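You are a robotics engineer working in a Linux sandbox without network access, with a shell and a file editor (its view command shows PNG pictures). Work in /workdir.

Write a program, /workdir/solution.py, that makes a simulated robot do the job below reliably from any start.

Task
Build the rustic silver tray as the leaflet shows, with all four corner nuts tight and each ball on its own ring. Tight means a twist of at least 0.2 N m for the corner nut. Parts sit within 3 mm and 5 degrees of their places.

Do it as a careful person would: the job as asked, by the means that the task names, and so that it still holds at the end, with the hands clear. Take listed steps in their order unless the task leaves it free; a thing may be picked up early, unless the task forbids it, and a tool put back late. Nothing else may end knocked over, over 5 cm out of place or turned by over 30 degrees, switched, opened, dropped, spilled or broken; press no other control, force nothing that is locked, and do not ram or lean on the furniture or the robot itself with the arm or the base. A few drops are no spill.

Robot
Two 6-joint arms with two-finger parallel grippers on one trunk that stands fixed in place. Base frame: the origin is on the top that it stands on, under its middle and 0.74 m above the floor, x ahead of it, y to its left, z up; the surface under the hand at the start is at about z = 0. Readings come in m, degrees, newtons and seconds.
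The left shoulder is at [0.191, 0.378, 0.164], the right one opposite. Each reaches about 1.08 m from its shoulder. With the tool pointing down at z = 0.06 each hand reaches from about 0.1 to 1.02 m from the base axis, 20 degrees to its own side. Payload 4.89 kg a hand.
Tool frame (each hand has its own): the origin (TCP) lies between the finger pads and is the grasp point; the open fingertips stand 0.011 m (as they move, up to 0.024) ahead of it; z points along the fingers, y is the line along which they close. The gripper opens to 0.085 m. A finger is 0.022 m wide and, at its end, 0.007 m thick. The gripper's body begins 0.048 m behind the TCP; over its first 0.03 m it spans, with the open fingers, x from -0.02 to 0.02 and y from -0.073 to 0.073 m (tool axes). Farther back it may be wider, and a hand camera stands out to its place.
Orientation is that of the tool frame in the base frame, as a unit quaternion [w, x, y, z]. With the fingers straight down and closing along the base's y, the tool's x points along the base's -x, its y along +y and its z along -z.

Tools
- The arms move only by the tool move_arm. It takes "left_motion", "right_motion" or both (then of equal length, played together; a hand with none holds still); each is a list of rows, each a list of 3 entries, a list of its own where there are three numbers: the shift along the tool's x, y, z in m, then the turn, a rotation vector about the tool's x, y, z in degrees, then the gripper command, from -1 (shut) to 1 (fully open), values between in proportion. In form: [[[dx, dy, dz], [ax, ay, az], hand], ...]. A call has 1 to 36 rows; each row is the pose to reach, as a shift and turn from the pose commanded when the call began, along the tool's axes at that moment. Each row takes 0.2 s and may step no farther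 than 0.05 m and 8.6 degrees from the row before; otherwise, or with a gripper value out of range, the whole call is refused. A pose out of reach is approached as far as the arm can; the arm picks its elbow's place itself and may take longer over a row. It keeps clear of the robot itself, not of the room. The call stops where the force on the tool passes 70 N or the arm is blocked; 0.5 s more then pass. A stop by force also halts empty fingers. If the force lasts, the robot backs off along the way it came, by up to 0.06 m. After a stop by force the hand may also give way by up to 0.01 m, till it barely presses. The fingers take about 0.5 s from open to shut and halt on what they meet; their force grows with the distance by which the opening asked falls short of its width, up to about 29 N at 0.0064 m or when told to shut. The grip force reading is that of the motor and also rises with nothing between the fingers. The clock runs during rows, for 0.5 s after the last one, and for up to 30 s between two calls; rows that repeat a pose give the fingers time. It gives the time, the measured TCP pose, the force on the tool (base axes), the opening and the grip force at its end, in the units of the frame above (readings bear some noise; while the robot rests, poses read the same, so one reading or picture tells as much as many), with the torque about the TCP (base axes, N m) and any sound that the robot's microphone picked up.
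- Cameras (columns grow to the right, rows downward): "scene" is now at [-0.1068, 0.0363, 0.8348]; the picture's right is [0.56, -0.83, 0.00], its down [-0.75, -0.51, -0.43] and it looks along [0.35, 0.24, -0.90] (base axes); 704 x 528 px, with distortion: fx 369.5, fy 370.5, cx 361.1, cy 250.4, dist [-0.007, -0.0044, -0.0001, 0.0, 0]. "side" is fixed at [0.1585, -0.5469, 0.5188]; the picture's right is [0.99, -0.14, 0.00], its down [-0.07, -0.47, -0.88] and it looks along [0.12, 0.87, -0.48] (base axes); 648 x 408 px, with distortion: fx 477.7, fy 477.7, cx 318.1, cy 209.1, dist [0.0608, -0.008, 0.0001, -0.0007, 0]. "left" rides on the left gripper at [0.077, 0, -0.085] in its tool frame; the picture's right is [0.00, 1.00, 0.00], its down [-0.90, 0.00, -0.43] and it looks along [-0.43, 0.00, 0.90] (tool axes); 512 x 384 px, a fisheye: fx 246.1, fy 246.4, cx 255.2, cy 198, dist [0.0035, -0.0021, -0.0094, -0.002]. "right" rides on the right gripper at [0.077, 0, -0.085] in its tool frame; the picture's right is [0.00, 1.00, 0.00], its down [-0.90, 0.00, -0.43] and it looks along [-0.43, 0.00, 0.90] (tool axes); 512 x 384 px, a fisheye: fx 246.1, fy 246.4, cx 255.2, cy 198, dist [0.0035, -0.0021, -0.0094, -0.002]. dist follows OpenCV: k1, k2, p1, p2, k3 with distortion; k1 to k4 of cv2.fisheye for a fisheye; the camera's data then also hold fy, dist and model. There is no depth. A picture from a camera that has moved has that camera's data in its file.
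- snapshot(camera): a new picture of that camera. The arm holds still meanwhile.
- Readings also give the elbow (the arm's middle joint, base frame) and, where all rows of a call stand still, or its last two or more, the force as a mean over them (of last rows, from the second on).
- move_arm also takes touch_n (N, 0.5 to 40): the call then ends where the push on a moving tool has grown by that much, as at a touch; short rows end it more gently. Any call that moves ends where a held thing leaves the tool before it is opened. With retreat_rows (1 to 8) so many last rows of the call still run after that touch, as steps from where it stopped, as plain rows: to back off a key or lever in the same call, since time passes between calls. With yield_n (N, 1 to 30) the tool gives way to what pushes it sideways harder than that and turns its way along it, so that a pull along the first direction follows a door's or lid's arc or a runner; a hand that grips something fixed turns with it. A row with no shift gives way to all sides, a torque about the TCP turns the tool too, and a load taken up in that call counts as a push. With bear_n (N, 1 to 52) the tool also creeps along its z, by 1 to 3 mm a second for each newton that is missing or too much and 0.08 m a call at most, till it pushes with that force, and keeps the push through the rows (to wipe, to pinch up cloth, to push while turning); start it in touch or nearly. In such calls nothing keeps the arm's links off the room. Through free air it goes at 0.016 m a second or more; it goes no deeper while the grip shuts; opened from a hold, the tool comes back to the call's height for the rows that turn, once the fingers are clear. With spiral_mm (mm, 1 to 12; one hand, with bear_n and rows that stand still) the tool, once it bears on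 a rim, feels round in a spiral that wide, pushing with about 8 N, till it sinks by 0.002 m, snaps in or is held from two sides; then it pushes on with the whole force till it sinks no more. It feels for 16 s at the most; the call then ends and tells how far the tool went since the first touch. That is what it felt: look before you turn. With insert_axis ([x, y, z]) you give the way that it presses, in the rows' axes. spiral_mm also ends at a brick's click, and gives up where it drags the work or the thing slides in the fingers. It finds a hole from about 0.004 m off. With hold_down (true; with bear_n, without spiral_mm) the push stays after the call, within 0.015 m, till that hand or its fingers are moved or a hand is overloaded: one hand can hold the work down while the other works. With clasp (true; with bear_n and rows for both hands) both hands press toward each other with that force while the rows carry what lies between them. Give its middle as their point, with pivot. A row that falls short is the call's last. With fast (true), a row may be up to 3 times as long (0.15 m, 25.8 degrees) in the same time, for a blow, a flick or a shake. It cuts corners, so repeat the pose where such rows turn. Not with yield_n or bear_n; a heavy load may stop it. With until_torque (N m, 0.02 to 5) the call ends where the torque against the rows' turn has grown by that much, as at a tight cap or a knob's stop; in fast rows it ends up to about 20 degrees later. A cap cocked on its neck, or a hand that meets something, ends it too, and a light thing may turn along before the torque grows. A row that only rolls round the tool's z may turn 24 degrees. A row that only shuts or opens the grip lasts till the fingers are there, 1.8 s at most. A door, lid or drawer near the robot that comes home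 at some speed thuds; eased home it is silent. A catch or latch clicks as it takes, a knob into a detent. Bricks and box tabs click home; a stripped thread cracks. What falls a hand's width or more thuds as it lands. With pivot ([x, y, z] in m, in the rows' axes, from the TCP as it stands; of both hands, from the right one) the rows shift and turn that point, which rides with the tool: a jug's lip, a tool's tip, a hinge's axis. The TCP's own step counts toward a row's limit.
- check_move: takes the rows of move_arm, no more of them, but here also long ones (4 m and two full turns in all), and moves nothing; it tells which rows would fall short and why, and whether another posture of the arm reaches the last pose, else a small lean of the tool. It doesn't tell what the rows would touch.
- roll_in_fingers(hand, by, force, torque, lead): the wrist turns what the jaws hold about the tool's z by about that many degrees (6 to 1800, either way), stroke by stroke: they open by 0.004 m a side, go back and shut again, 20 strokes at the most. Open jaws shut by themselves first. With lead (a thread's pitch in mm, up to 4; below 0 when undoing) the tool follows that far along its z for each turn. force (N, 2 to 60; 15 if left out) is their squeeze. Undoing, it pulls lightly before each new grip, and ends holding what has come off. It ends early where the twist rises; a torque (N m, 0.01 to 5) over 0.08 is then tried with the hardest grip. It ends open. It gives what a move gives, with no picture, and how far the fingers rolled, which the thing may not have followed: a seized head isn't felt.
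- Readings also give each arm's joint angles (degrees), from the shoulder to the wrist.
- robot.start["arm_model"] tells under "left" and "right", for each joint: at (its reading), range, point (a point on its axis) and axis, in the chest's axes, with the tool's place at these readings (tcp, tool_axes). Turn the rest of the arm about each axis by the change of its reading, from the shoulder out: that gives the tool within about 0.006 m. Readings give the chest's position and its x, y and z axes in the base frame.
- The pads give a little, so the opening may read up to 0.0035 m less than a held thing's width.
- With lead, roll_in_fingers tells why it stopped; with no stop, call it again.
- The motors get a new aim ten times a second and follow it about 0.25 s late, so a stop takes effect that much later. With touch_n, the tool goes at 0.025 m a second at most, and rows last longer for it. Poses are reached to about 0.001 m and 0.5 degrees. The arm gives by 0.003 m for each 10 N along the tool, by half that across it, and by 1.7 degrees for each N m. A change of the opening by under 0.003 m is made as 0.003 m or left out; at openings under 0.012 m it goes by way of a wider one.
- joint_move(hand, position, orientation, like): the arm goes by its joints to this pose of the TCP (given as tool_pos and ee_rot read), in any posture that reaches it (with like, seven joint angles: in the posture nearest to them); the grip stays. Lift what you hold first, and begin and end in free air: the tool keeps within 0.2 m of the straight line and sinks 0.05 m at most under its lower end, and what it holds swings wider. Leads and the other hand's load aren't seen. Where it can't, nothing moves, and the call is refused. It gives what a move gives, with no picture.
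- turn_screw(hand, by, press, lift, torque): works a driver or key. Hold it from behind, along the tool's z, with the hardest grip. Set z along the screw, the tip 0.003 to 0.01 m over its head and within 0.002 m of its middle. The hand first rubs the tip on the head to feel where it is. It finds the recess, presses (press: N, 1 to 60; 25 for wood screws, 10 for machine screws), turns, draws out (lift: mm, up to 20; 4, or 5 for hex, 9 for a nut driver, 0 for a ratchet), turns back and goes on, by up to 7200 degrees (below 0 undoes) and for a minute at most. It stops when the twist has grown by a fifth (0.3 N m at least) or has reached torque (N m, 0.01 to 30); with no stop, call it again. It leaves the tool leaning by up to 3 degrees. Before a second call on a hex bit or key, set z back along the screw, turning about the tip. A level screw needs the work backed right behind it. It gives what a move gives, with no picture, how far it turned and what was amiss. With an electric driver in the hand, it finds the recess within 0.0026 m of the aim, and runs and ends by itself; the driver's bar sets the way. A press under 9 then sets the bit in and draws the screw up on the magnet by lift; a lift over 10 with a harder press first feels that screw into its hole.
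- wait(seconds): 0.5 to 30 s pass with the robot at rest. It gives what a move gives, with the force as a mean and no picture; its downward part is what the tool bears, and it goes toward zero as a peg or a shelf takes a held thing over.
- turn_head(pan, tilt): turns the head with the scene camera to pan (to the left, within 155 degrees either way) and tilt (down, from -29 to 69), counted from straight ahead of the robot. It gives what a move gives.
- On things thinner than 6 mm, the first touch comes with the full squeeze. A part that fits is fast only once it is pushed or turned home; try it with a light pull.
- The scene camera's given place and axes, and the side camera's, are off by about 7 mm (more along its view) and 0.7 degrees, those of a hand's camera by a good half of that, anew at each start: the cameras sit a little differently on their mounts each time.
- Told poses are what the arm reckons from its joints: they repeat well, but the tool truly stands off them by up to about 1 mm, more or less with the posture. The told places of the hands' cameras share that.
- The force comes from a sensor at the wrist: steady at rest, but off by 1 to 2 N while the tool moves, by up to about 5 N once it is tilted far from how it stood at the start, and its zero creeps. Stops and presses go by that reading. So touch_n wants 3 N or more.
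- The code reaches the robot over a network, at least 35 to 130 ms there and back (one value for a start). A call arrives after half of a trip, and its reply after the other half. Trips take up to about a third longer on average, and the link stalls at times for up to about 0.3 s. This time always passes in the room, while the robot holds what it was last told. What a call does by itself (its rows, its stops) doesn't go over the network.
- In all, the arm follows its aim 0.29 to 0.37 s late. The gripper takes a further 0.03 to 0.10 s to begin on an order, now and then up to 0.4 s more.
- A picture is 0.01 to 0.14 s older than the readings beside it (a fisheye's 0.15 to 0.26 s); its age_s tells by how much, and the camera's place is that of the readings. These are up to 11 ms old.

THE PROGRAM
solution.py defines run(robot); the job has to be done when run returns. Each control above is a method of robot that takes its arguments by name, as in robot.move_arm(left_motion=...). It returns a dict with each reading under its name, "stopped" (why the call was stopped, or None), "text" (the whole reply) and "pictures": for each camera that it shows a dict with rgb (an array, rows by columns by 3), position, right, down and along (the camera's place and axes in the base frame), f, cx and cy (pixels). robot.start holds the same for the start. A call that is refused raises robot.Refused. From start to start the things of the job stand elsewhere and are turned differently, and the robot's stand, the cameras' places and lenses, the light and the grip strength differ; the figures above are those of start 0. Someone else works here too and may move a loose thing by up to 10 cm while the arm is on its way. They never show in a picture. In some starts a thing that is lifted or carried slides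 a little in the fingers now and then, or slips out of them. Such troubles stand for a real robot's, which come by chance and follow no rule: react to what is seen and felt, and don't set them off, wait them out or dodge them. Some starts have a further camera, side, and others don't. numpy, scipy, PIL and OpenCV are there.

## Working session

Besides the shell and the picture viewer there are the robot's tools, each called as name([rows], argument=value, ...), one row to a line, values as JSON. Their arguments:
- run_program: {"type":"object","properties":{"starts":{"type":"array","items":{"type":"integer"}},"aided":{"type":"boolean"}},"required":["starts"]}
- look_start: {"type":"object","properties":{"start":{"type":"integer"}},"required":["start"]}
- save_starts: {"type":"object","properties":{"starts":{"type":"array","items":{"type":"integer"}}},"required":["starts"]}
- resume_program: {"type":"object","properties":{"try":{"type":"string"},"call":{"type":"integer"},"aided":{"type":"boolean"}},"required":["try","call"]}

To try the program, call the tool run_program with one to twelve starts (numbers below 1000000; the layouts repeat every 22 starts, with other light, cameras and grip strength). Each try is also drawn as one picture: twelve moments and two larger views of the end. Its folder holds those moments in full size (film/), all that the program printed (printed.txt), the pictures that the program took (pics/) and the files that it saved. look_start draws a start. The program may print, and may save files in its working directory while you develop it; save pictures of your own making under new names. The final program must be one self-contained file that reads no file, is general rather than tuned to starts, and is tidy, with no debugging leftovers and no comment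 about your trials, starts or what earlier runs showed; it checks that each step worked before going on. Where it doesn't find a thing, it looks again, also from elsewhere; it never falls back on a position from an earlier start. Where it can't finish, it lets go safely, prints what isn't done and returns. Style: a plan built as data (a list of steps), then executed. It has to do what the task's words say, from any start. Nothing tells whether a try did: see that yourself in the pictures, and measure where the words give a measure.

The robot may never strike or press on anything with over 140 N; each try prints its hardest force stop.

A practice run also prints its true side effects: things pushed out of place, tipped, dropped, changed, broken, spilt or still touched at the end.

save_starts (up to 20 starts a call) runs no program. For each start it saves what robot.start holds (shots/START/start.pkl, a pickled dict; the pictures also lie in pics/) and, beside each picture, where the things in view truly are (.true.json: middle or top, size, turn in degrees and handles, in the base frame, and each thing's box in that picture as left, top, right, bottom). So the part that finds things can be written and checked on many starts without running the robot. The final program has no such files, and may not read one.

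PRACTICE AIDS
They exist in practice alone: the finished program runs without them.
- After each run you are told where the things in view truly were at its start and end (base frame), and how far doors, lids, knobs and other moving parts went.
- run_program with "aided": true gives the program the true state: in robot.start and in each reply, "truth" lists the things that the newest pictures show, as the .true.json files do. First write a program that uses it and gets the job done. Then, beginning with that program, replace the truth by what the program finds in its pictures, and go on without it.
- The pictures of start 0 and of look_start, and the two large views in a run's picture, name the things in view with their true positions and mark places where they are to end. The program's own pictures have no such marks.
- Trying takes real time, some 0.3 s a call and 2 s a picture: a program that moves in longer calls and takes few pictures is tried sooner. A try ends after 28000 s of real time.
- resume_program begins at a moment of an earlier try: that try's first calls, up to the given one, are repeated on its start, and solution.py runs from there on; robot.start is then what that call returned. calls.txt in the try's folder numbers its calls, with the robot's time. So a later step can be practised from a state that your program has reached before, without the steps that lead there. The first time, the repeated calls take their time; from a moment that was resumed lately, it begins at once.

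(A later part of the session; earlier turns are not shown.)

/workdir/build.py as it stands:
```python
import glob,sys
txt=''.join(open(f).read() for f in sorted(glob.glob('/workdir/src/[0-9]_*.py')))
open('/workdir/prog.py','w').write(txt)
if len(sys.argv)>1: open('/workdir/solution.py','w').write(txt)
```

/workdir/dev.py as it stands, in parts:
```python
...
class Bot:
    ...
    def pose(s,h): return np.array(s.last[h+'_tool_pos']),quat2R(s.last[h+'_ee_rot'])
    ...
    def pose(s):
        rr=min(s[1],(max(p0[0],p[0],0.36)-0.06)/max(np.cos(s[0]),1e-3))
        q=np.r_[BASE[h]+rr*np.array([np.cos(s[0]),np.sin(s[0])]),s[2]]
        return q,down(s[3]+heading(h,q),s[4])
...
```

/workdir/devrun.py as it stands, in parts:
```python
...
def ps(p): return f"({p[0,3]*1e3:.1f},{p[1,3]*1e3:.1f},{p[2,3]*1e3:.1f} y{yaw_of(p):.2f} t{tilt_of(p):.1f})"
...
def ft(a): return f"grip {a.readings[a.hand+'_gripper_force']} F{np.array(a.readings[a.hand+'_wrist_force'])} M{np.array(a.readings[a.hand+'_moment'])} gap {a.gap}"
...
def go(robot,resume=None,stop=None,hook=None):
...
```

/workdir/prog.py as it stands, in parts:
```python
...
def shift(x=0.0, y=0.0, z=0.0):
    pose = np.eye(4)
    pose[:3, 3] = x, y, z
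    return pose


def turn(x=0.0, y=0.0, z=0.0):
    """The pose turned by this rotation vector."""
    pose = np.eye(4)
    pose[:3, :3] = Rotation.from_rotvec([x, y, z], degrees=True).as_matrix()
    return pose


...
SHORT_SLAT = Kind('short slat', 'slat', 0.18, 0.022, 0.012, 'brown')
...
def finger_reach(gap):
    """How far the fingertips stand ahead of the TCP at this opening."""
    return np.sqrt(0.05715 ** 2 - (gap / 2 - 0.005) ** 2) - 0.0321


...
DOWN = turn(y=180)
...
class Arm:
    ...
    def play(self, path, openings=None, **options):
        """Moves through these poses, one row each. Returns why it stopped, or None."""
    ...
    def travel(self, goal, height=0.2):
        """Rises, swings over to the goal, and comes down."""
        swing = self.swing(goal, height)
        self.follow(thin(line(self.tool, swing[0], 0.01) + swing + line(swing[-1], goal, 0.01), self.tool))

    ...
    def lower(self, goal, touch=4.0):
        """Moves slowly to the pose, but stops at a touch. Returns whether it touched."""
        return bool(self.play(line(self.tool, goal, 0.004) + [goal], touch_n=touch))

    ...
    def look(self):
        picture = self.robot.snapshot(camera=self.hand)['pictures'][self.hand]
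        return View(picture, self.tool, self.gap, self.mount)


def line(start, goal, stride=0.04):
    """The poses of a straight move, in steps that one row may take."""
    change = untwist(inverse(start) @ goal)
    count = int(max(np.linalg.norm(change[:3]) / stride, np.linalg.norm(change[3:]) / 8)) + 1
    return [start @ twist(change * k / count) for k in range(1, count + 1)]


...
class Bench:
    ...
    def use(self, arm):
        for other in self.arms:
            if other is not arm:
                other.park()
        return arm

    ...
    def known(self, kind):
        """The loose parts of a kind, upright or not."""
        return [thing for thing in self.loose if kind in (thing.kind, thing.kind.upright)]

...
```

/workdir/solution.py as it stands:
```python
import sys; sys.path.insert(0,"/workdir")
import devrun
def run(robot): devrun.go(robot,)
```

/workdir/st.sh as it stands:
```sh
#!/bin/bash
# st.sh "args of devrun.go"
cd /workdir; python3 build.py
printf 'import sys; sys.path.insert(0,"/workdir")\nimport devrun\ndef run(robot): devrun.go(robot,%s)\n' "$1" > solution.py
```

View /workdir/v/m1.png

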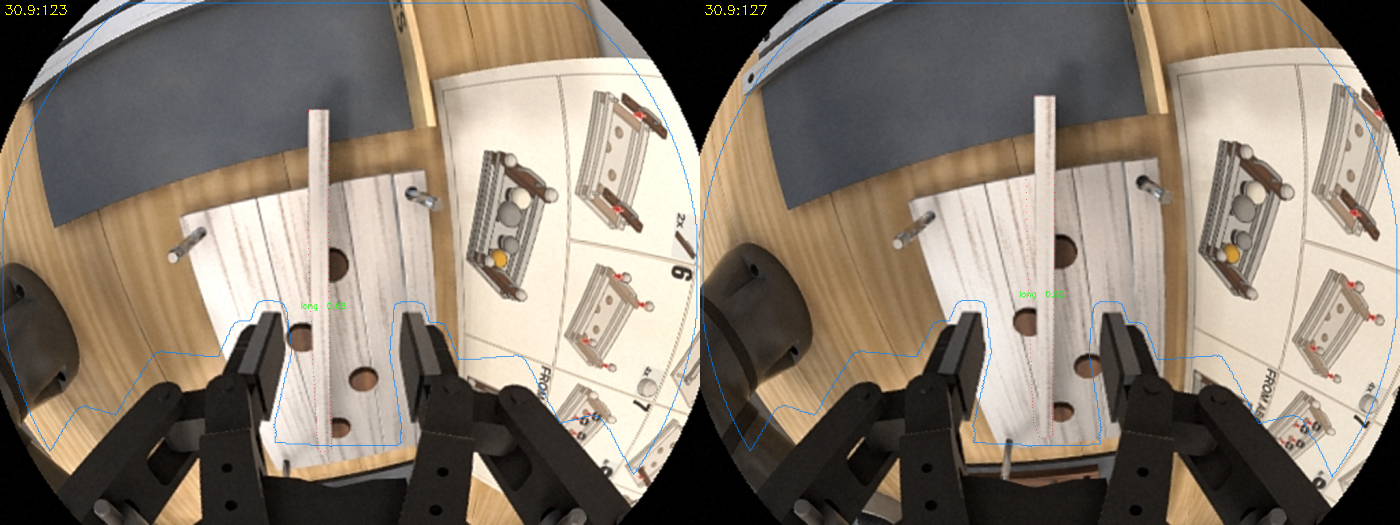

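```bash
cd /workdir && grep "== step 2 " runs/030_start9/log.txt; cat > exp2.py <<'EOF'
import devrun
from devrun import *
def where(arm,p):
    arm.look();t=min((t for t in RB[0].truth if 'centre' in t),key=lambda t:np.linalg.norm(np.array(t['centre'][:2])-p));return np.array(t['centre']),t.get('turn'),t.get('tilt')
def hook(b):
    arm=b.use(b.arms[0]);p=max(b.known(SHORT_SLAT),key=lambda t:t.pose[1,3]).pose[:2,3].copy()
    for force,way,yaw in ((2,(0,.02),0),(4,(0,-.02),0),(8,(0,.02),0),(4,(-.02,0),0),(4,(0,-.02),90)):
        arm.opening=0.0
        tool=shift(*p,.02+finger_reach(0))@turn(z=yaw)@DOWN
        arm.travel(shift(z=.1)@tool);a=where(arm,p);tool[:2,3]=p=a[0][:2]
        arm.go(shift(z=.012)@tool);arm.lower(shift(z=-.006)@tool,3)
        st=arm.tool;arm.play([st]+line(st,shift(*way)@st,.004),bear_n=force);print(force,way,ft(arm),ps(arm.tool))
        arm.go(shift(z=.1)@arm.tool);c=where(arm,p);print('   moved',(c[0]-a[0])*1e3,a[1:],c[1:]);p=c[0][:2]
EOF
./st.sh 'resume=("030_start9",2),stop=2,hook=exp2.hook'; sed -i 's/^import devrun$/import devrun,exp2/' solution.py
```

```text
[58] == step 2 layer 1: long slat 1 clock 188.0 real 246
```

```bash
cd /workdir; ls; wc -l src/*.py; cat solution.py | tail -30; cat exp2.py
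```

```text
__pycache__
build.py
cases.pkl
dev.py
devrun.py
e1.py
e2.py
e3.py
ed.py
ev1.py
ev2.py
ev3.py
ev4.py
ev5.py
ev6.py
exp1.py
exp2.py
geo.py
geo2.py
lg.sh
montage.py
off.py
pics
prog.py
runs
shots
show.py
sim1.py
slides.py
solution.py
src
src_v1
st.sh
start0
t1.py
t10.py
t11.py
t12.py
t2.py
t3.py
t4.py
t5.py
t6.py
t7.py
t8.py
t9.py
v
vf.py
vv.py
x.npy
  301 src/1_parts.py
  283 src/2_vision.py
  199 src/3_arm.py
  130 src/4_grips.py
  254 src/5_bench.py
  480 src/6_skills.py
   61 src/7_plan.py
 1708 total
import sys; sys.path.insert(0,"/workdir")
import devrun,exp2
def run(robot): devrun.go(robot,resume=("030_start9",2),stop=2,hook=exp2.hook)
import devrun
from devrun import *
def where(arm,p):
    arm.look();t=min((t for t in RB[0].truth if 'centre' in t),key=lambda t:np.linalg.norm(np.array(t['centre'][:2])-p));return np.array(t['centre']),t.get('turn'),t.get('tilt')
def hook(b):
    arm=b.use(b.arms[0]);p=max(b.known(SHORT_SLAT),key=lambda t:t.pose[1,3]).pose[:2,3].copy()
    for force,way,yaw in ((2,(0,.02),0),(4,(0,-.02),0),(8,(0,.02),0),(4,(-.02,0),0),(4,(0,-.02),90)):
        arm.opening=0.0
        tool=shift(*p,.02+finger_reach(0))@turn(z=yaw)@DOWN
        arm.travel(shift(z=.1)@tool);a=where(arm,p);tool[:2,3]=p=a[0][:2]
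        arm.go(shift(z=.012)@tool);arm.lower(shift(z=-.006)@tool,3)
        st=arm.tool;arm.play([st]+line(st,shift(*way)@st,.004),bear_n=force);print(force,way,ft(arm),ps(arm.tool))
        arm.go(shift(z=.1)@arm.tool);c=where(arm,p);print('   moved',(c[0]-a[0])*1e3,a[1:],c[1:]);p=c[0][:2]
```

```bash
cd /workdir; cat src/1_parts.py src/2_vision.py
```

```text
"""Builds the rustic silver tray: slats, handles, cap nuts, rings and balls, in the leaflet's order.

Everything is found by fitting the parts' outlines to the pictures of the hand cameras.
Lengths are in metres, angles in degrees, and poses are 4 x 4 matrices in the base frame.
"""
import copy
import functools
import itertools
from dataclasses import dataclass, replace

import cv2
import numpy as np
from scipy import fft, ndimage
from scipy.spatial.transform import Rotation


# ---------------------------------------------------------------- poses

def shift(x=0.0, y=0.0, z=0.0):
    pose = np.eye(4)
    pose[:3, 3] = x, y, z
    return pose


def turn(x=0.0, y=0.0, z=0.0):
    """The pose turned by this rotation vector."""
    pose = np.eye(4)
    pose[:3, :3] = Rotation.from_rotvec([x, y, z], degrees=True).as_matrix()
    return pose


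def twist(values):
    return shift(*values[:3]) @ turn(*values[3:])


def untwist(pose):
    return np.r_[pose[:3, 3], Rotation.from_matrix(pose[:3, :3]).as_rotvec(degrees=True)]


def apply(pose, points):
    return np.asarray(points) @ pose[:3, :3].T + pose[:3, 3]


def unit(vectors):
    return vectors / (np.linalg.norm(vectors, axis=-1, keepdims=True) + 1e-12)


def wrap(angle):
    return (angle + 180) % 360 - 180


def yaw_of(pose):
    return np.degrees(np.arctan2(-pose[0, 1], pose[1, 1]))


def tilt_of(pose):
    return np.degrees(np.arccos(min(1.0, abs(pose[2, 2]))))


def level(pose, z=0.0):
    """The pose laid level at this height."""
    return shift(*pose[:2, 3], z) @ turn(z=yaw_of(pose))


def apart(pose, other):
    """The level distance between two poses."""
    return np.linalg.norm(pose[:2, 3] - other[:2, 3])


inverse = np.linalg.inv


# ---------------------------------------------------------------- the parts of the kit

@dataclass(frozen=True)
class Kind:
    """A sort of part. Its frame lies in the middle of its underside, x along its length."""
    name: str
    shape: str
    length: float
    width: float
    height: float
    colour: str
    upright: 'Kind' = None


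FLOOR = Kind('floor', 'floor', 0.28, 0.18, 0.012, 'pale')
TRAY = Kind('tray', 'tray', 0.28, 0.18, 0.012, 'pale')
PEG = Kind('peg', 'peg', 0.026, 0.026, 0.004, 'brown')
LONG_SLAT = Kind('long slat', 'slat', 0.28, 0.022, 0.012, 'pale')
SHORT_SLAT = Kind('short slat', 'slat', 0.18, 0.022, 0.012, 'brown')
HANDLE = Kind('handle', 'slat', 0.18, 0.022, 0.012, 'brown')
NUT = Kind('cap nut', 'nut', 0.026, 0.026, 0.024, 'silver')
RING = Kind('ring', 'ring', 0.038, 0.038, 0.015, 'black')
WHITE_BALL = Kind('white ball', 'ball', 0.046, 0.046, 0.046, 'pale')
LARGE_BALL = Kind('large silver ball', 'ball', 0.056, 0.056, 0.056, 'silver')
SMALL_BALL = Kind('small silver ball', 'ball', 0.040, 0.040, 0.040, 'silver')
GOLD_BALL = Kind('gold ball', 'ball', 0.043, 0.043, 0.043, 'gold')

# What a part is seen and gripped as once it has fallen on its side.
TOPPLED = {kind: Kind(f'{kind.name} on its side', 'toppled', *size, kind.colour, kind) for kind, size in [
    (LONG_SLAT, (0.28, 0.012, 0.022)), (SHORT_SLAT, (0.18, 0.012, 0.022)), (HANDLE, (0.18, 0.012, 0.022)),
    (RING, (0.038, 0.015, 0.038)), (NUT, (0.024, 0.026, 0.026))]}

POSTS = [(0.125, 0.075), (-0.125, 0.075), (-0.125, -0.075), (0.125, -0.075)]
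PEGS = [(-0.082, 0.012), (-0.027, -0.021), (0.027, 0.021), (0.082, -0.012)]
POST_TOP, POST_SHOULDER, POST_RADIUS = 0.071, 0.06, 0.004
HOLE_INSET, HOLE_RADIUS, RING_BORE = 0.015, 0.0048, 0.0144
BAR_HALF, BAR_HEIGHT, BAR_RADIUS = 0.04, 0.039, 0.005
NUT_PROFILE = [(0.013, 0.0), (0.013, 0.014), (0.0088, 0.0215), (0.0055, 0.024)]
MAT_TOP = 0.008

# Bounds on log brightness, log red/green and log green/blue, each relative to the bench's wood.
COLOURS = {
    'pale': ([-0.25, -0.26, -0.45], [1.0, -0.05, -0.10]),
    'silver': ([-0.35, -0.30, -0.50], [1.0, -0.04, -0.10]),
    'brown': ([-1.3, 0.02, -0.22], [-0.1, 0.30, 0.12]),
    'black': ([-2.5, -0.35, -0.50], [-0.2, -0.03, -0.10]),
    'gold': ([-0.6, -0.12, 0.20], [0.8, 0.25, 1.5]),
    'bench': ([-0.7, -0.06, -0.12], [0.5, 0.06, 0.12]),
}
# The mix of red, green and blue in which a colour exceeds what usually lies round it.
EXCESS = {'pale': (-0.5, 0, 1), 'silver': (-0.5, 0, 1), 'brown': (1, 0, -1.5), 'gold': (1, 0, -1.5),
          'black': (-1, -1, -1), 'any': (0, 0, 0)}


@dataclass(eq=False)
class Thing:
    """A part at a pose. Its marks are things fixed to it, posed in its frame, by which it is seen."""
    kind: Kind
    pose: np.ndarray
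    score: float = 0.0
    marks: tuple = ()

    def moved(self, change):
        return replace(self, pose=change @ self.pose)


def circle(radius, z, centre=(0.0, 0.0), count=32):
    """Points and tangents of a level circle, clockwise from above."""
    angles = np.linspace(0, 2 * np.pi, count, endpoint=False)
    outward = np.c_[np.cos(angles), np.sin(angles), np.zeros(count)]
    return outward * radius + [*centre, z], np.cross(outward, [0, 0, 1.0])


def box(low, high):
    return np.array(list(itertools.product(*zip(low, high))), float)


BAR_CORNERS = box([-BAR_HALF - BAR_RADIUS, -BAR_RADIUS, HANDLE.height],
                  [BAR_HALF + BAR_RADIUS, BAR_RADIUS, BAR_HEIGHT + BAR_RADIUS])


def lathe(profile):
    return np.vstack([circle(radius, z, count=48)[0] for radius, z in profile])


def holes(kind):
    return [(side * (kind.length / 2 - HOLE_INSET), 0.0) for side in (1, -1)]


def stance(kind):
    """The pose of the part itself in the frame of a kind, which differs once it has toppled."""
    if kind.upright is None:
        return np.eye(4)
    fall = turn(y=90) if kind.upright is NUT else turn(x=90)
    return shift(z=kind.height / 2) @ fall @ shift(z=-kind.upright.height / 2)


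def has_bar(kind):
    return HANDLE in (kind, kind.upright)


def is_round(kind):
    return kind.length == kind.width


def bar_axis(kind):
    return apply(stance(kind), np.linspace([-0.028, 0, BAR_HEIGHT], [0.028, 0, BAR_HEIGHT], 10))


def corners(kind):
    """Points whose convex hull is the body of a part, without a handle's bar or the floor's posts."""
    radius = kind.width / 2
    if kind.upright:
        return apply(stance(kind), corners(kind.upright))
    if kind.shape == 'ball':
        angles = np.linspace(0, np.pi, 9)
        return lathe(zip(radius * np.sin(angles), radius * (1 - np.cos(angles))))
    if kind.shape == 'nut':
        return lathe(NUT_PROFILE)
    if kind.shape in ('ring', 'peg'):
        return lathe([(radius, 0), (radius, kind.height)])
    return box([-kind.length / 2, -radius, 0], [kind.length / 2, radius, kind.height])


def silhouette(points, eye, count):
    """Evenly spread points and tangents on the outline of a convex body, as seen from the eye."""
    along = unit(points.mean(axis=0) - eye)
    across = unit(np.cross(along, np.eye(3)[np.argmin(abs(along))]))
    rays = points - eye
    flat = np.c_[rays @ across, rays @ np.cross(along, across)] / np.maximum(rays @ along, 1e-3)[:, None]
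    loop = points[cv2.convexHull(flat.astype(np.float32), returnPoints=False).ravel()]
    sides = np.roll(loop, -1, axis=0) - loop
    ends = np.cumsum(np.linalg.norm(sides, axis=1))
    places = (np.arange(count) + 0.5) * ends[-1] / count
    index = np.searchsorted(ends, places)
    tangents = unit(sides[index])
    return loop[index] + sides[index] - tangents * (ends[index] - places)[:, None], tangents


def join(curves):
    return tuple(np.vstack(column) for column in zip(*curves))


def edge(curve, colour, keep=slice(None)):
    """A curve, or a piece of it, with the colour that is expected on its inner side."""
    points, tangents = curve[0][keep], curve[1][keep]
    return points, tangents, np.tile(EXCESS[colour], (len(points), 1))


def walls_shown(curve, eye):
    """For each point of a level rim: how wide the wall under it looks, per height of wall."""
    return (np.cross([0, 0, 1.0], curve[1]) * (eye - curve[0])).sum(axis=1) / eye[2]


def outline(kind, eye):
    """The edges that a part shows to an eye in its own frame, in groups."""
    radius, top = kind.width / 2, kind.height
    if kind.shape == 'tray':
        return []
    if kind.shape == 'ball':
        sight = eye - [0, 0, radius]
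        share = radius / max(np.linalg.norm(sight), 1.1 * radius)
        facing = Rotation.align_vectors([sight], [[0, 0, 1]])[0]
        points, tangents = circle(radius * np.sqrt(1 - share ** 2), radius * share, count=48)
        return [edge((facing.apply(points) + [0, 0, radius], facing.apply(tangents)), 'any')]
    rim = silhouette(corners(kind), eye, max(40, round(kind.length * 500)))
    if kind.shape == 'nut':
        return [join([edge(rim, kind.colour), edge(circle(*NUT_PROFILE[2]), kind.colour)])]
    if kind.shape == 'ring':
        outer, foot = circle(radius, top), circle(RING_BORE, 0.0)
        wall = walls_shown(outer, eye)
        lower = rim[0][:, 2] < top - 1e-6
        return [join([edge(circle(RING_BORE, top), 'black'), edge(outer, 'pale', wall > 0.12),
                      edge(outer, 'black', wall < 0.12), edge(rim, 'black', lower), edge(foot, 'pale', wall < -0.2)])]
    if kind.shape == 'floor':
        return [edge(rim, kind.colour, rim[0][:, 2] > top - 1e-6)]
    if kind.shape == 'slat':
        face = silhouette(corners(kind)[1::2], eye, len(rim[0]))
        walled = walls_shown(face, eye) > 0.15
        groups = [join([edge(face, kind.colour, ~walled), edge(face, 'pale', walled)]),
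                  join(edge(circle(HOLE_RADIUS, top, hole, 24), 'black') for hole in holes(kind))]
    elif kind.length > 0.1:
        ends = abs(rim[1][:, 0]) < 0.7
        groups = [edge(rim, kind.colour, ~ends), edge(rim, kind.colour, ends)]
    else:
        groups = [edge(rim, kind.colour)]
    if has_bar(kind):
        axis = bar_axis(kind)
        aside = unit(np.cross(eye - axis[0], [1.0, 0, 0])) * BAR_RADIUS
        groups.append(join(edge((axis + side * aside, np.tile([side, 0.0, 0], (10, 1))), 'silver') for side in (1, -1)))
    return groups


def edges_of(thing, eye):
    """The outline of a thing together with that of its marks, less their holes, in its own frame."""
    marks = [(mark.pose, *curve) for mark in thing.marks for curve in outline(mark.kind, apply(inverse(mark.pose), eye))[::2]]
    return outline(thing.kind, eye) + [(apply(pose, points), tangents @ pose[:3, :3].T, excess)
                                       for pose, points, tangents, excess in marks]


def patches(kind):
    """Groups of points at which a part shows a colour, each with that colour."""
    top = kind.height
    if kind.shape in ('floor', 'tray'):
        return [(circle(0.052, top)[0], kind.colour)]
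    if kind.length > 0.1:
        half = np.linspace([0.05 if kind is HANDLE else 0.0, 0, top], [kind.length / 2 - 0.024, 0, top], 12)
        return [(half, kind.colour), (half * [-1, 1, 1], kind.colour)] + [(bar_axis(kind), 'silver')] * has_bar(kind)
    if kind.shape == 'ring':
        return [(circle((kind.width / 2 + RING_BORE) / 2, top)[0], kind.colour)]
    z = 0.5 * top if kind.shape == 'ball' else 0.9 * top
    return [(lathe([(share * kind.width, z) for share in (0.08, 0.16, 0.24)]), kind.colour)]


# ---------------------------------------------------------------- the gripper's shape

def finger_reach(gap):
    """How far the fingertips stand ahead of the TCP at this opening."""
    return np.sqrt(0.05715 ** 2 - (gap / 2 - 0.005) ** 2) - 0.0321


def gripper_boxes(gap):
    """Boxes in the tool frame that cover the pads, the fingers, the knuckles and the palm."""
    tip, inner = finger_reach(gap), gap / 2
    halves = [([-0.011, inner, tip - 0.014], [0.011, inner + 0.007, tip]),
              ([-0.011, inner, tip - 0.04], [0.011, inner + 0.0125, tip - 0.014]),
              ([-0.016, inner, -0.048], [0.016, inner + 0.031, tip - 0.04]),
              ([-0.02, 0.0, -0.09], [0.02, 0.052 + inner / 2, -0.048])]
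    return [box(low, high) * [1, side, 1] for low, high in halves for side in (1, -1)]


# ---------------------------------------------------------------- seeing

def sample(image, pixels):
    """The image's values at these (column, row) places."""
    places = pixels.reshape(len(pixels), -1, 2).astype(np.float32)
    values = cv2.remap(image, places, None, cv2.INTER_LINEAR)
    return values.reshape(pixels.shape[:-1] + image.shape[2:])


def colour_size(change):
    """The size of changes in red, green and blue; hue counts for more than brightness."""
    light = change.mean(axis=-1, keepdims=True)
    return np.linalg.norm(light + 2.5 * (change - light), axis=-1) / np.sqrt(3)


def is_colour(tones, colour):
    low, high = COLOURS[colour]
    return ((tones > low) & (tones < high)).all(axis=-1)


class View:
    """One picture of a hand camera. The mount is that camera's correction, shared by its views."""

    def __init__(self, picture, tool, gap, mount):
        self.lens, self.tool, self.mount = picture, tool, mount
        axes = np.array([picture['right'], picture['down'], picture['along']], float).T
        self.told = shift(*picture['position'])
        self.told[:3, :3] = Rotation.from_matrix(axes).as_matrix()
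        rgb = picture['rgb'].astype(np.float32) + 4
        rows, columns = np.indices(rgb.shape[:2])
        lit = np.hypot(columns - picture['cx'], rows - picture['cy']) < 1.05 * picture['f']
        self.clear = cv2.erode(lit.astype(np.uint8), np.ones((5, 5), np.uint8), borderValue=0)
        for points in gripper_boxes(gap):
            self.hide(apply(tool, points))
        logs = np.log(cv2.GaussianBlur(rgb, (0, 0), 0.8))
        seen = logs[self.clear > 0]
        warmth = seen[:, 0] - seen[:, 2]
        wooden = (warmth > np.percentile(warmth, 92) - 0.15) & (seen[:, 1] > np.percentile(seen[:, 1], 35))
        wood = np.median(seen[wooden] if wooden.any() else seen, axis=0)
        self.image = rgb / np.exp(wood)
        red, green, blue = np.moveaxis(logs - wood, 2, 0)
        self.tones = np.dstack([(red + green + blue) / 3, red - green, green - blue])

    def camera(self):
        return self.told @ twist(self.mount)

    def project(self, points, camera=None):
        x, y, z = np.moveaxis(apply(inverse(self.camera() if camera is None else camera), points), -1, 0)
        aside = np.hypot(x, y) + 1e-12
        angle = np.minimum(np.arctan2(aside, z), 1.4)
        scale = angle * np.polyval([*self.lens['dist'][::-1], 1], angle ** 2) / aside
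        return np.stack([self.lens['f'] * x * scale + self.lens['cx'], self.lens['fy'] * y * scale + self.lens['cy']], -1)

    def hide(self, points):
        """Marks the convex body with these corners as standing in the way."""
        rim = self.project(silhouette(points, self.camera()[:3, 3], 120)[0])
        polygon = [np.round(rim).astype(np.int32)]
        cv2.fillPoly(self.clear, polygon, 0)
        cv2.polylines(self.clear, polygon, True, 0, 7)

    def without(self, things):
        """This view, with the places of these things left out."""
        view = copy.copy(self)
        view.clear = self.clear.copy()
        for thing in things:
            view.hide(apply(thing.pose, corners(thing.kind)))
            if has_bar(thing.kind):
                view.hide(apply(thing.pose @ stance(thing.kind), BAR_CORNERS))
        return view

    def shows(self, pixels):
        return sample(self.clear, pixels) > 0

    def edges(self, pose, curve, window):
        """Looks across each point of a posed curve for the likeliest edge within so many pixels."""
        points, tangents, excess = curve
        pixels = self.project(apply(pose, points))
        along = unit(self.project(apply(pose, points + tangents * 1e-4)) - pixels)
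        inward = along[:, ::-1] * [-1, 1]
        steps = np.arange(-window - 1, window + 1.01, 0.25)
        line = pixels[:, None] + steps[:, None] * inward[:, None]
        before, middle, after = (sample(self.image, line + k * along[:, None]) for k in (-1, 0, 1))
        profile, steps = (before + middle + after) / 3, steps[4:-4]
        change = profile[:, 8:] - profile[:, :-8]
        slope, drift = colour_size(change), colour_size((after - before)[:, 4:-4])
        belief = np.where((change * excess[:, None]).sum(axis=2) < 0, 0.3, 1.0) * slope ** 2 / (slope ** 2 + 3 * drift ** 2 + 1e-9)
        best = (np.arange(len(points)), np.argmax(slope * belief * np.exp(-0.5 * (steps / window) ** 2), axis=1))
        crest = np.maximum(slope - 0.6 * slope[best][:, None], 0) * (abs(steps - steps[best[1], None]) < 1.3)
        offsets = crest @ steps / (crest.sum(axis=1) + 1e-9)
        contrast = slope[best] / (profile[:, 4:-4].mean(axis=2)[best] + 0.1)
        strength = np.clip((contrast - 0.03) / 0.09, 0, 1) * belief[best]
        return pixels + offsets[:, None] * inward, inward, offsets, strength, self.shows(pixels)

    def outline(self, thing):
        """The thing's groups of edges, in its own frame, as they face this camera."""
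        return edges_of(thing, apply(inverse(thing.pose), self.camera()[:3, 3]))

    def shares(self, thing):
        """For each of the thing's groups of edges that is in view, how well it is found, from 0 to 1."""
        found = [self.edges(thing.pose, curve, 2)[2:] for curve in self.outline(thing) if len(curve[0])]
        return [np.mean((strength * np.exp(-(offsets / 1.8) ** 2))[shown])
                for offsets, strength, shown in found if shown.mean() > 0.3]

    def match(self, thing):
        """How well the thing's edges are found where they are in view, from 0 to 1."""
        shares = self.shares(thing)
        if len(shares) < (1 if thing.kind.length < 0.1 else 2):
            return 0.0
        return np.median(shares) if thing.kind is TRAY else (np.mean(shares) + min(shares)) / 2

    def tones_at(self, points):
        pixels = self.project(points)
        return sample(self.tones, pixels)[self.shows(pixels)]

    def has_colours(self, thing):
        for points, colour in patches(thing.kind):
            tones = self.tones_at(apply(thing.pose, points))
            if len(tones) < 3 or not is_colour(np.median(tones, axis=0), colour):
                return False
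        return True

    def rate(self, thing):
        """How surely the picture shows the whole thing at its pose, from 0 to 1."""
        shown = self.shows(self.project(apply(thing.pose, join(self.outline(thing))[0]))).mean()
        return self.has_colours(thing) * self.match(thing) * min(1.0, shown / 0.75)

    def stands_out(self, thing):
        """Whether a thing's surroundings are other than pale, as those of a print on the leaflet are."""
        around = self.tones_at(apply(thing.pose, circle(thing.kind.length / 2 + 0.008, thing.kind.height / 2)[0]))
        return len(around) > 8 and is_colour(around, 'pale').mean() < 0.3


def fit(thing, views, spread, windows=(6, 4, 2, 2), mount_spread=(0,) * 6):
    """Returns the thing moved till its outline lies on the edges in the views.

    The spread tells how far its pose may be off, along and about its own axes.
    With a mount_spread, the mount of the one camera that took the views is corrected as well.
    """
    start, first_mount = thing.pose, views[0].mount.copy()
    scale = np.r_[spread, mount_spread]
    values, free = np.zeros(12), np.flatnonzero(scale)
    for window in windows:
        found = []
        for view in views:
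            curve = join(view.outline(thing))
            pixels, normals, _, strength, shown = view.edges(thing.pose, curve, window)
            found.append((curve[0], pixels, normals, strength * shown))

        def misses(trial):
            pose, remount = start @ twist(trial[:6] * scale[:6]), (trial - values)[6:] * scale[6:]
            seen = [view.project(apply(pose, edges[0]), view.told @ twist(view.mount + remount))
                    for view, edges in zip(views, found)]
            return np.concatenate([((place - edges[1]) * edges[2]).sum(axis=1) for place, edges in zip(seen, found)])

        miss = misses(values)
        slopes = np.stack([(misses(values + 1e-3 * np.eye(12)[k]) - miss) / 1e-3 for k in free], axis=1)
        trust, step = np.concatenate([edges[3] for edges in found]), np.zeros(len(free))
        for width in window * np.array([1.0, 0.5, 0.3, 0.2, 0.2]):
            weights = trust / (1 + ((miss + slopes @ step) / width) ** 2) / (0.6 * window) ** 2
            step = -np.linalg.solve(slopes.T * weights @ slopes + np.eye(len(free)),
                                    slopes.T @ (weights * miss) + values[free])
        values[free] += step
        views[0].mount[:] = first_mount + values[6:] * scale[6:]
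        thing = replace(thing, pose=start @ twist(values[:6] * scale[:6]))
    return replace(thing, score=np.mean([view.match(thing) for view in views]))


def best_fit(thing, changes, views, *settings):
    """The best of the fits that begin at these changes of the thing's pose; the first is favoured."""
    fits = [fit(replace(thing, pose=thing.pose @ change), views, *settings) for change in changes]
    return max(fits, key=lambda found: found.score + 0.03 * (found is fits[0]))


def lying_spread(kind):
    """How far a first guess at a lying part's pose may be off."""
    if kind.shape in ('floor', 'tray'):
        return [0.01, 0.01, 0.001, 0, 0, 4]
    if is_round(kind):
        return [0.01, 0.01, 0.003, 0, 0, 0]
    return [0.01, 0.01, 0.003, 0, 2, 4] if kind.length > 0.1 else [0.01, 0.01, 0.003, 0, 0, 10]


def distinct_yaws(kind):
    """The turns about the upright under which a part has to be looked for."""
    if is_round(kind):
        return np.zeros(1)
    widest = 180 if kind.upright in (NUT, HANDLE) else 90
    return np.arange(-widest, widest, 2 if kind.length > 0.1 else 10)


def guesses(view, thing, radius):
    """Level poses within the radius of the thing's, where edges run as its own do seen from above."""
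    kind = thing.kind
    cell = 0.002 if kind.length > 0.1 else 0.001
    size = fft.next_fast_len(int((2 * radius + kind.length + 0.02) / cell))
    points, tangents, _ = join(edges_of(thing, np.array([0, 0, 9.0])))
    across = (np.arange(size) - size // 2) * cell
    x, y, z = thing.pose[:3, 3]
    ground = np.stack(np.broadcast_arrays(across[:, None] + x, across + y, z + np.median(points[:, 2])), axis=-1)
    pixels = view.project(ground)
    top = cv2.GaussianBlur(sample(view.tones, pixels) * np.float32([1, 2.5, 2.5]), (0, 0), 0.001 / cell)
    slopes = [cv2.Sobel(top, cv2.CV_32F, *order) * (0.001 / 8 / cell) for order in ((0, 1), (1, 0))]
    field = ((slopes[0] + 1j * slopes[1]) ** 2).sum(axis=2).astype(np.complex64)
    field *= view.shows(pixels) / (abs(field) + 0.015 ** 2)
    blur = np.exp(-2 * (np.pi * 0.001 * fft.fftfreq(size, cell)) ** 2).astype(np.float32)
    spectrum = fft.fft2(field) * blur[:, None] * blur
    best, yaws = np.zeros((size, size), np.float32), np.zeros((size, size))
    for yaw in yaw_of(thing.pose) + distinct_yaws(kind):
        cells = np.round(apply(turn(z=yaw), points)[:, :2] / cell).astype(int) % size
        runs = apply(turn(z=yaw), tangents)
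        stencil = np.zeros((size, size), np.complex64)
        np.add.at(stencil, tuple(cells.T), -(runs[:, 0] + 1j * runs[:, 1]) ** 2 / len(points))
        match = fft.ifft2(spectrum * fft.fft2(stencil).conj()).real
        yaws[match > best] = yaw
        best = np.maximum(best, match)
    best *= np.hypot(across[:, None], across) < radius
    peaks = np.argwhere((best > 0.15) & (best == cv2.dilate(best, np.ones((9, 9), np.uint8))))
    peaks = sorted(map(tuple, peaks), key=lambda peak: -best[peak])[:40]
    return [shift(*ground[peak][:2], z) @ turn(z=yaws[peak]) for peak in peaks]


def overlap(thing, other):
    """Whether two things claim the same spot."""
    for first, second in ((thing, other), (other, thing)):
        x, y, z = apply(inverse(first.pose), second.pose[:3, 3])
        along = abs(first.pose[:3, 0] @ second.pose[:3, 0]) > 0.97 or min(first.kind.length, second.kind.length) < 0.1
        if along and abs(x) < first.kind.length / 2 and abs(y) < max(0.011, first.kind.width / 2) and abs(z) < 0.02:
            return True
    return False


def distinct(things):
    """The things, best first, less those that only explain a better one's spot."""
    kept = []
    for thing in sorted(things, key=lambda thing: -thing.score - 0.3 * has_bar(thing.kind)):
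        if not any(overlap(thing, other) for other in kept):
            kept.append(thing)
    return kept


def sure(thing):
    return thing.score > {NUT: 0.36, RING: 0.5, TRAY: 0.45}.get(thing.kind.upright or thing.kind, 0.55)


def detect(view, thing, radius):
    """All that the view shows of the thing's kind within the radius of its pose."""
    found = []
    for pose in guesses(view, thing, radius):
        guess = replace(thing, pose=pose)
        if view.has_colours(guess):
            guess = fit(guess, [view], lying_spread(thing.kind))
            found.append(replace(guess, score=view.rate(guess)))
    return distinct(filter(sure, found))


def measure(thing, views):
    """The thing fitted to views from two sides, in all the ways in which it can lie askew."""
    kind = thing.kind
    if kind.length < 0.1:
        return fit(thing, views, [0.005, 0.005, 0.005, 0, 0, 0 if is_round(kind) else 10])
    middle = shift(z=kind.height / 2)
    rolls = [middle @ turn(x=roll) @ inverse(middle) for roll in (0, -22, 22)]
    return best_fit(thing, rolls, views, [0.005, 0.005, 0.005, 10, 6, 3])


def detect_anywhere(views, kind, middle, radius):
    """All that two views show of a kind near a spot, on the bench or propped up by other things."""
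    long, found = kind.length > 0.1, []
    for view, z in itertools.product(views, (MAT_TOP, 0.03, 0.055)):
        likely = [Thing(kind, pose) for pose in guesses(view, Thing(kind, shift(*middle, z)), radius)]
        for guess in [thing for thing in likely if view.has_colours(thing)][:6]:
            spread = [0.01, 0.01, 0.015, 0, 8 * long, 0 if is_round(kind) else 5]
            pitches = [turn(y=pitch) for pitch in ((0, -12, 12) if long else (0,))]
            guess = best_fit(guess, pitches, views, spread, (12, 8, 4, 2))
            if long:
                moves = [replace(guess, pose=guess.pose @ shift(x)) for x in np.arange(-0.03, 0.031, 0.002)]
                guess = max(moves, key=view.match)
            if not any(overlap(guess, other) and other.score > guess.score for other in found):
                guess = measure(guess, views)
                found.append(replace(guess, score=np.mean([view.rate(guess) for view in views])))
    return distinct(filter(sure, found))
```

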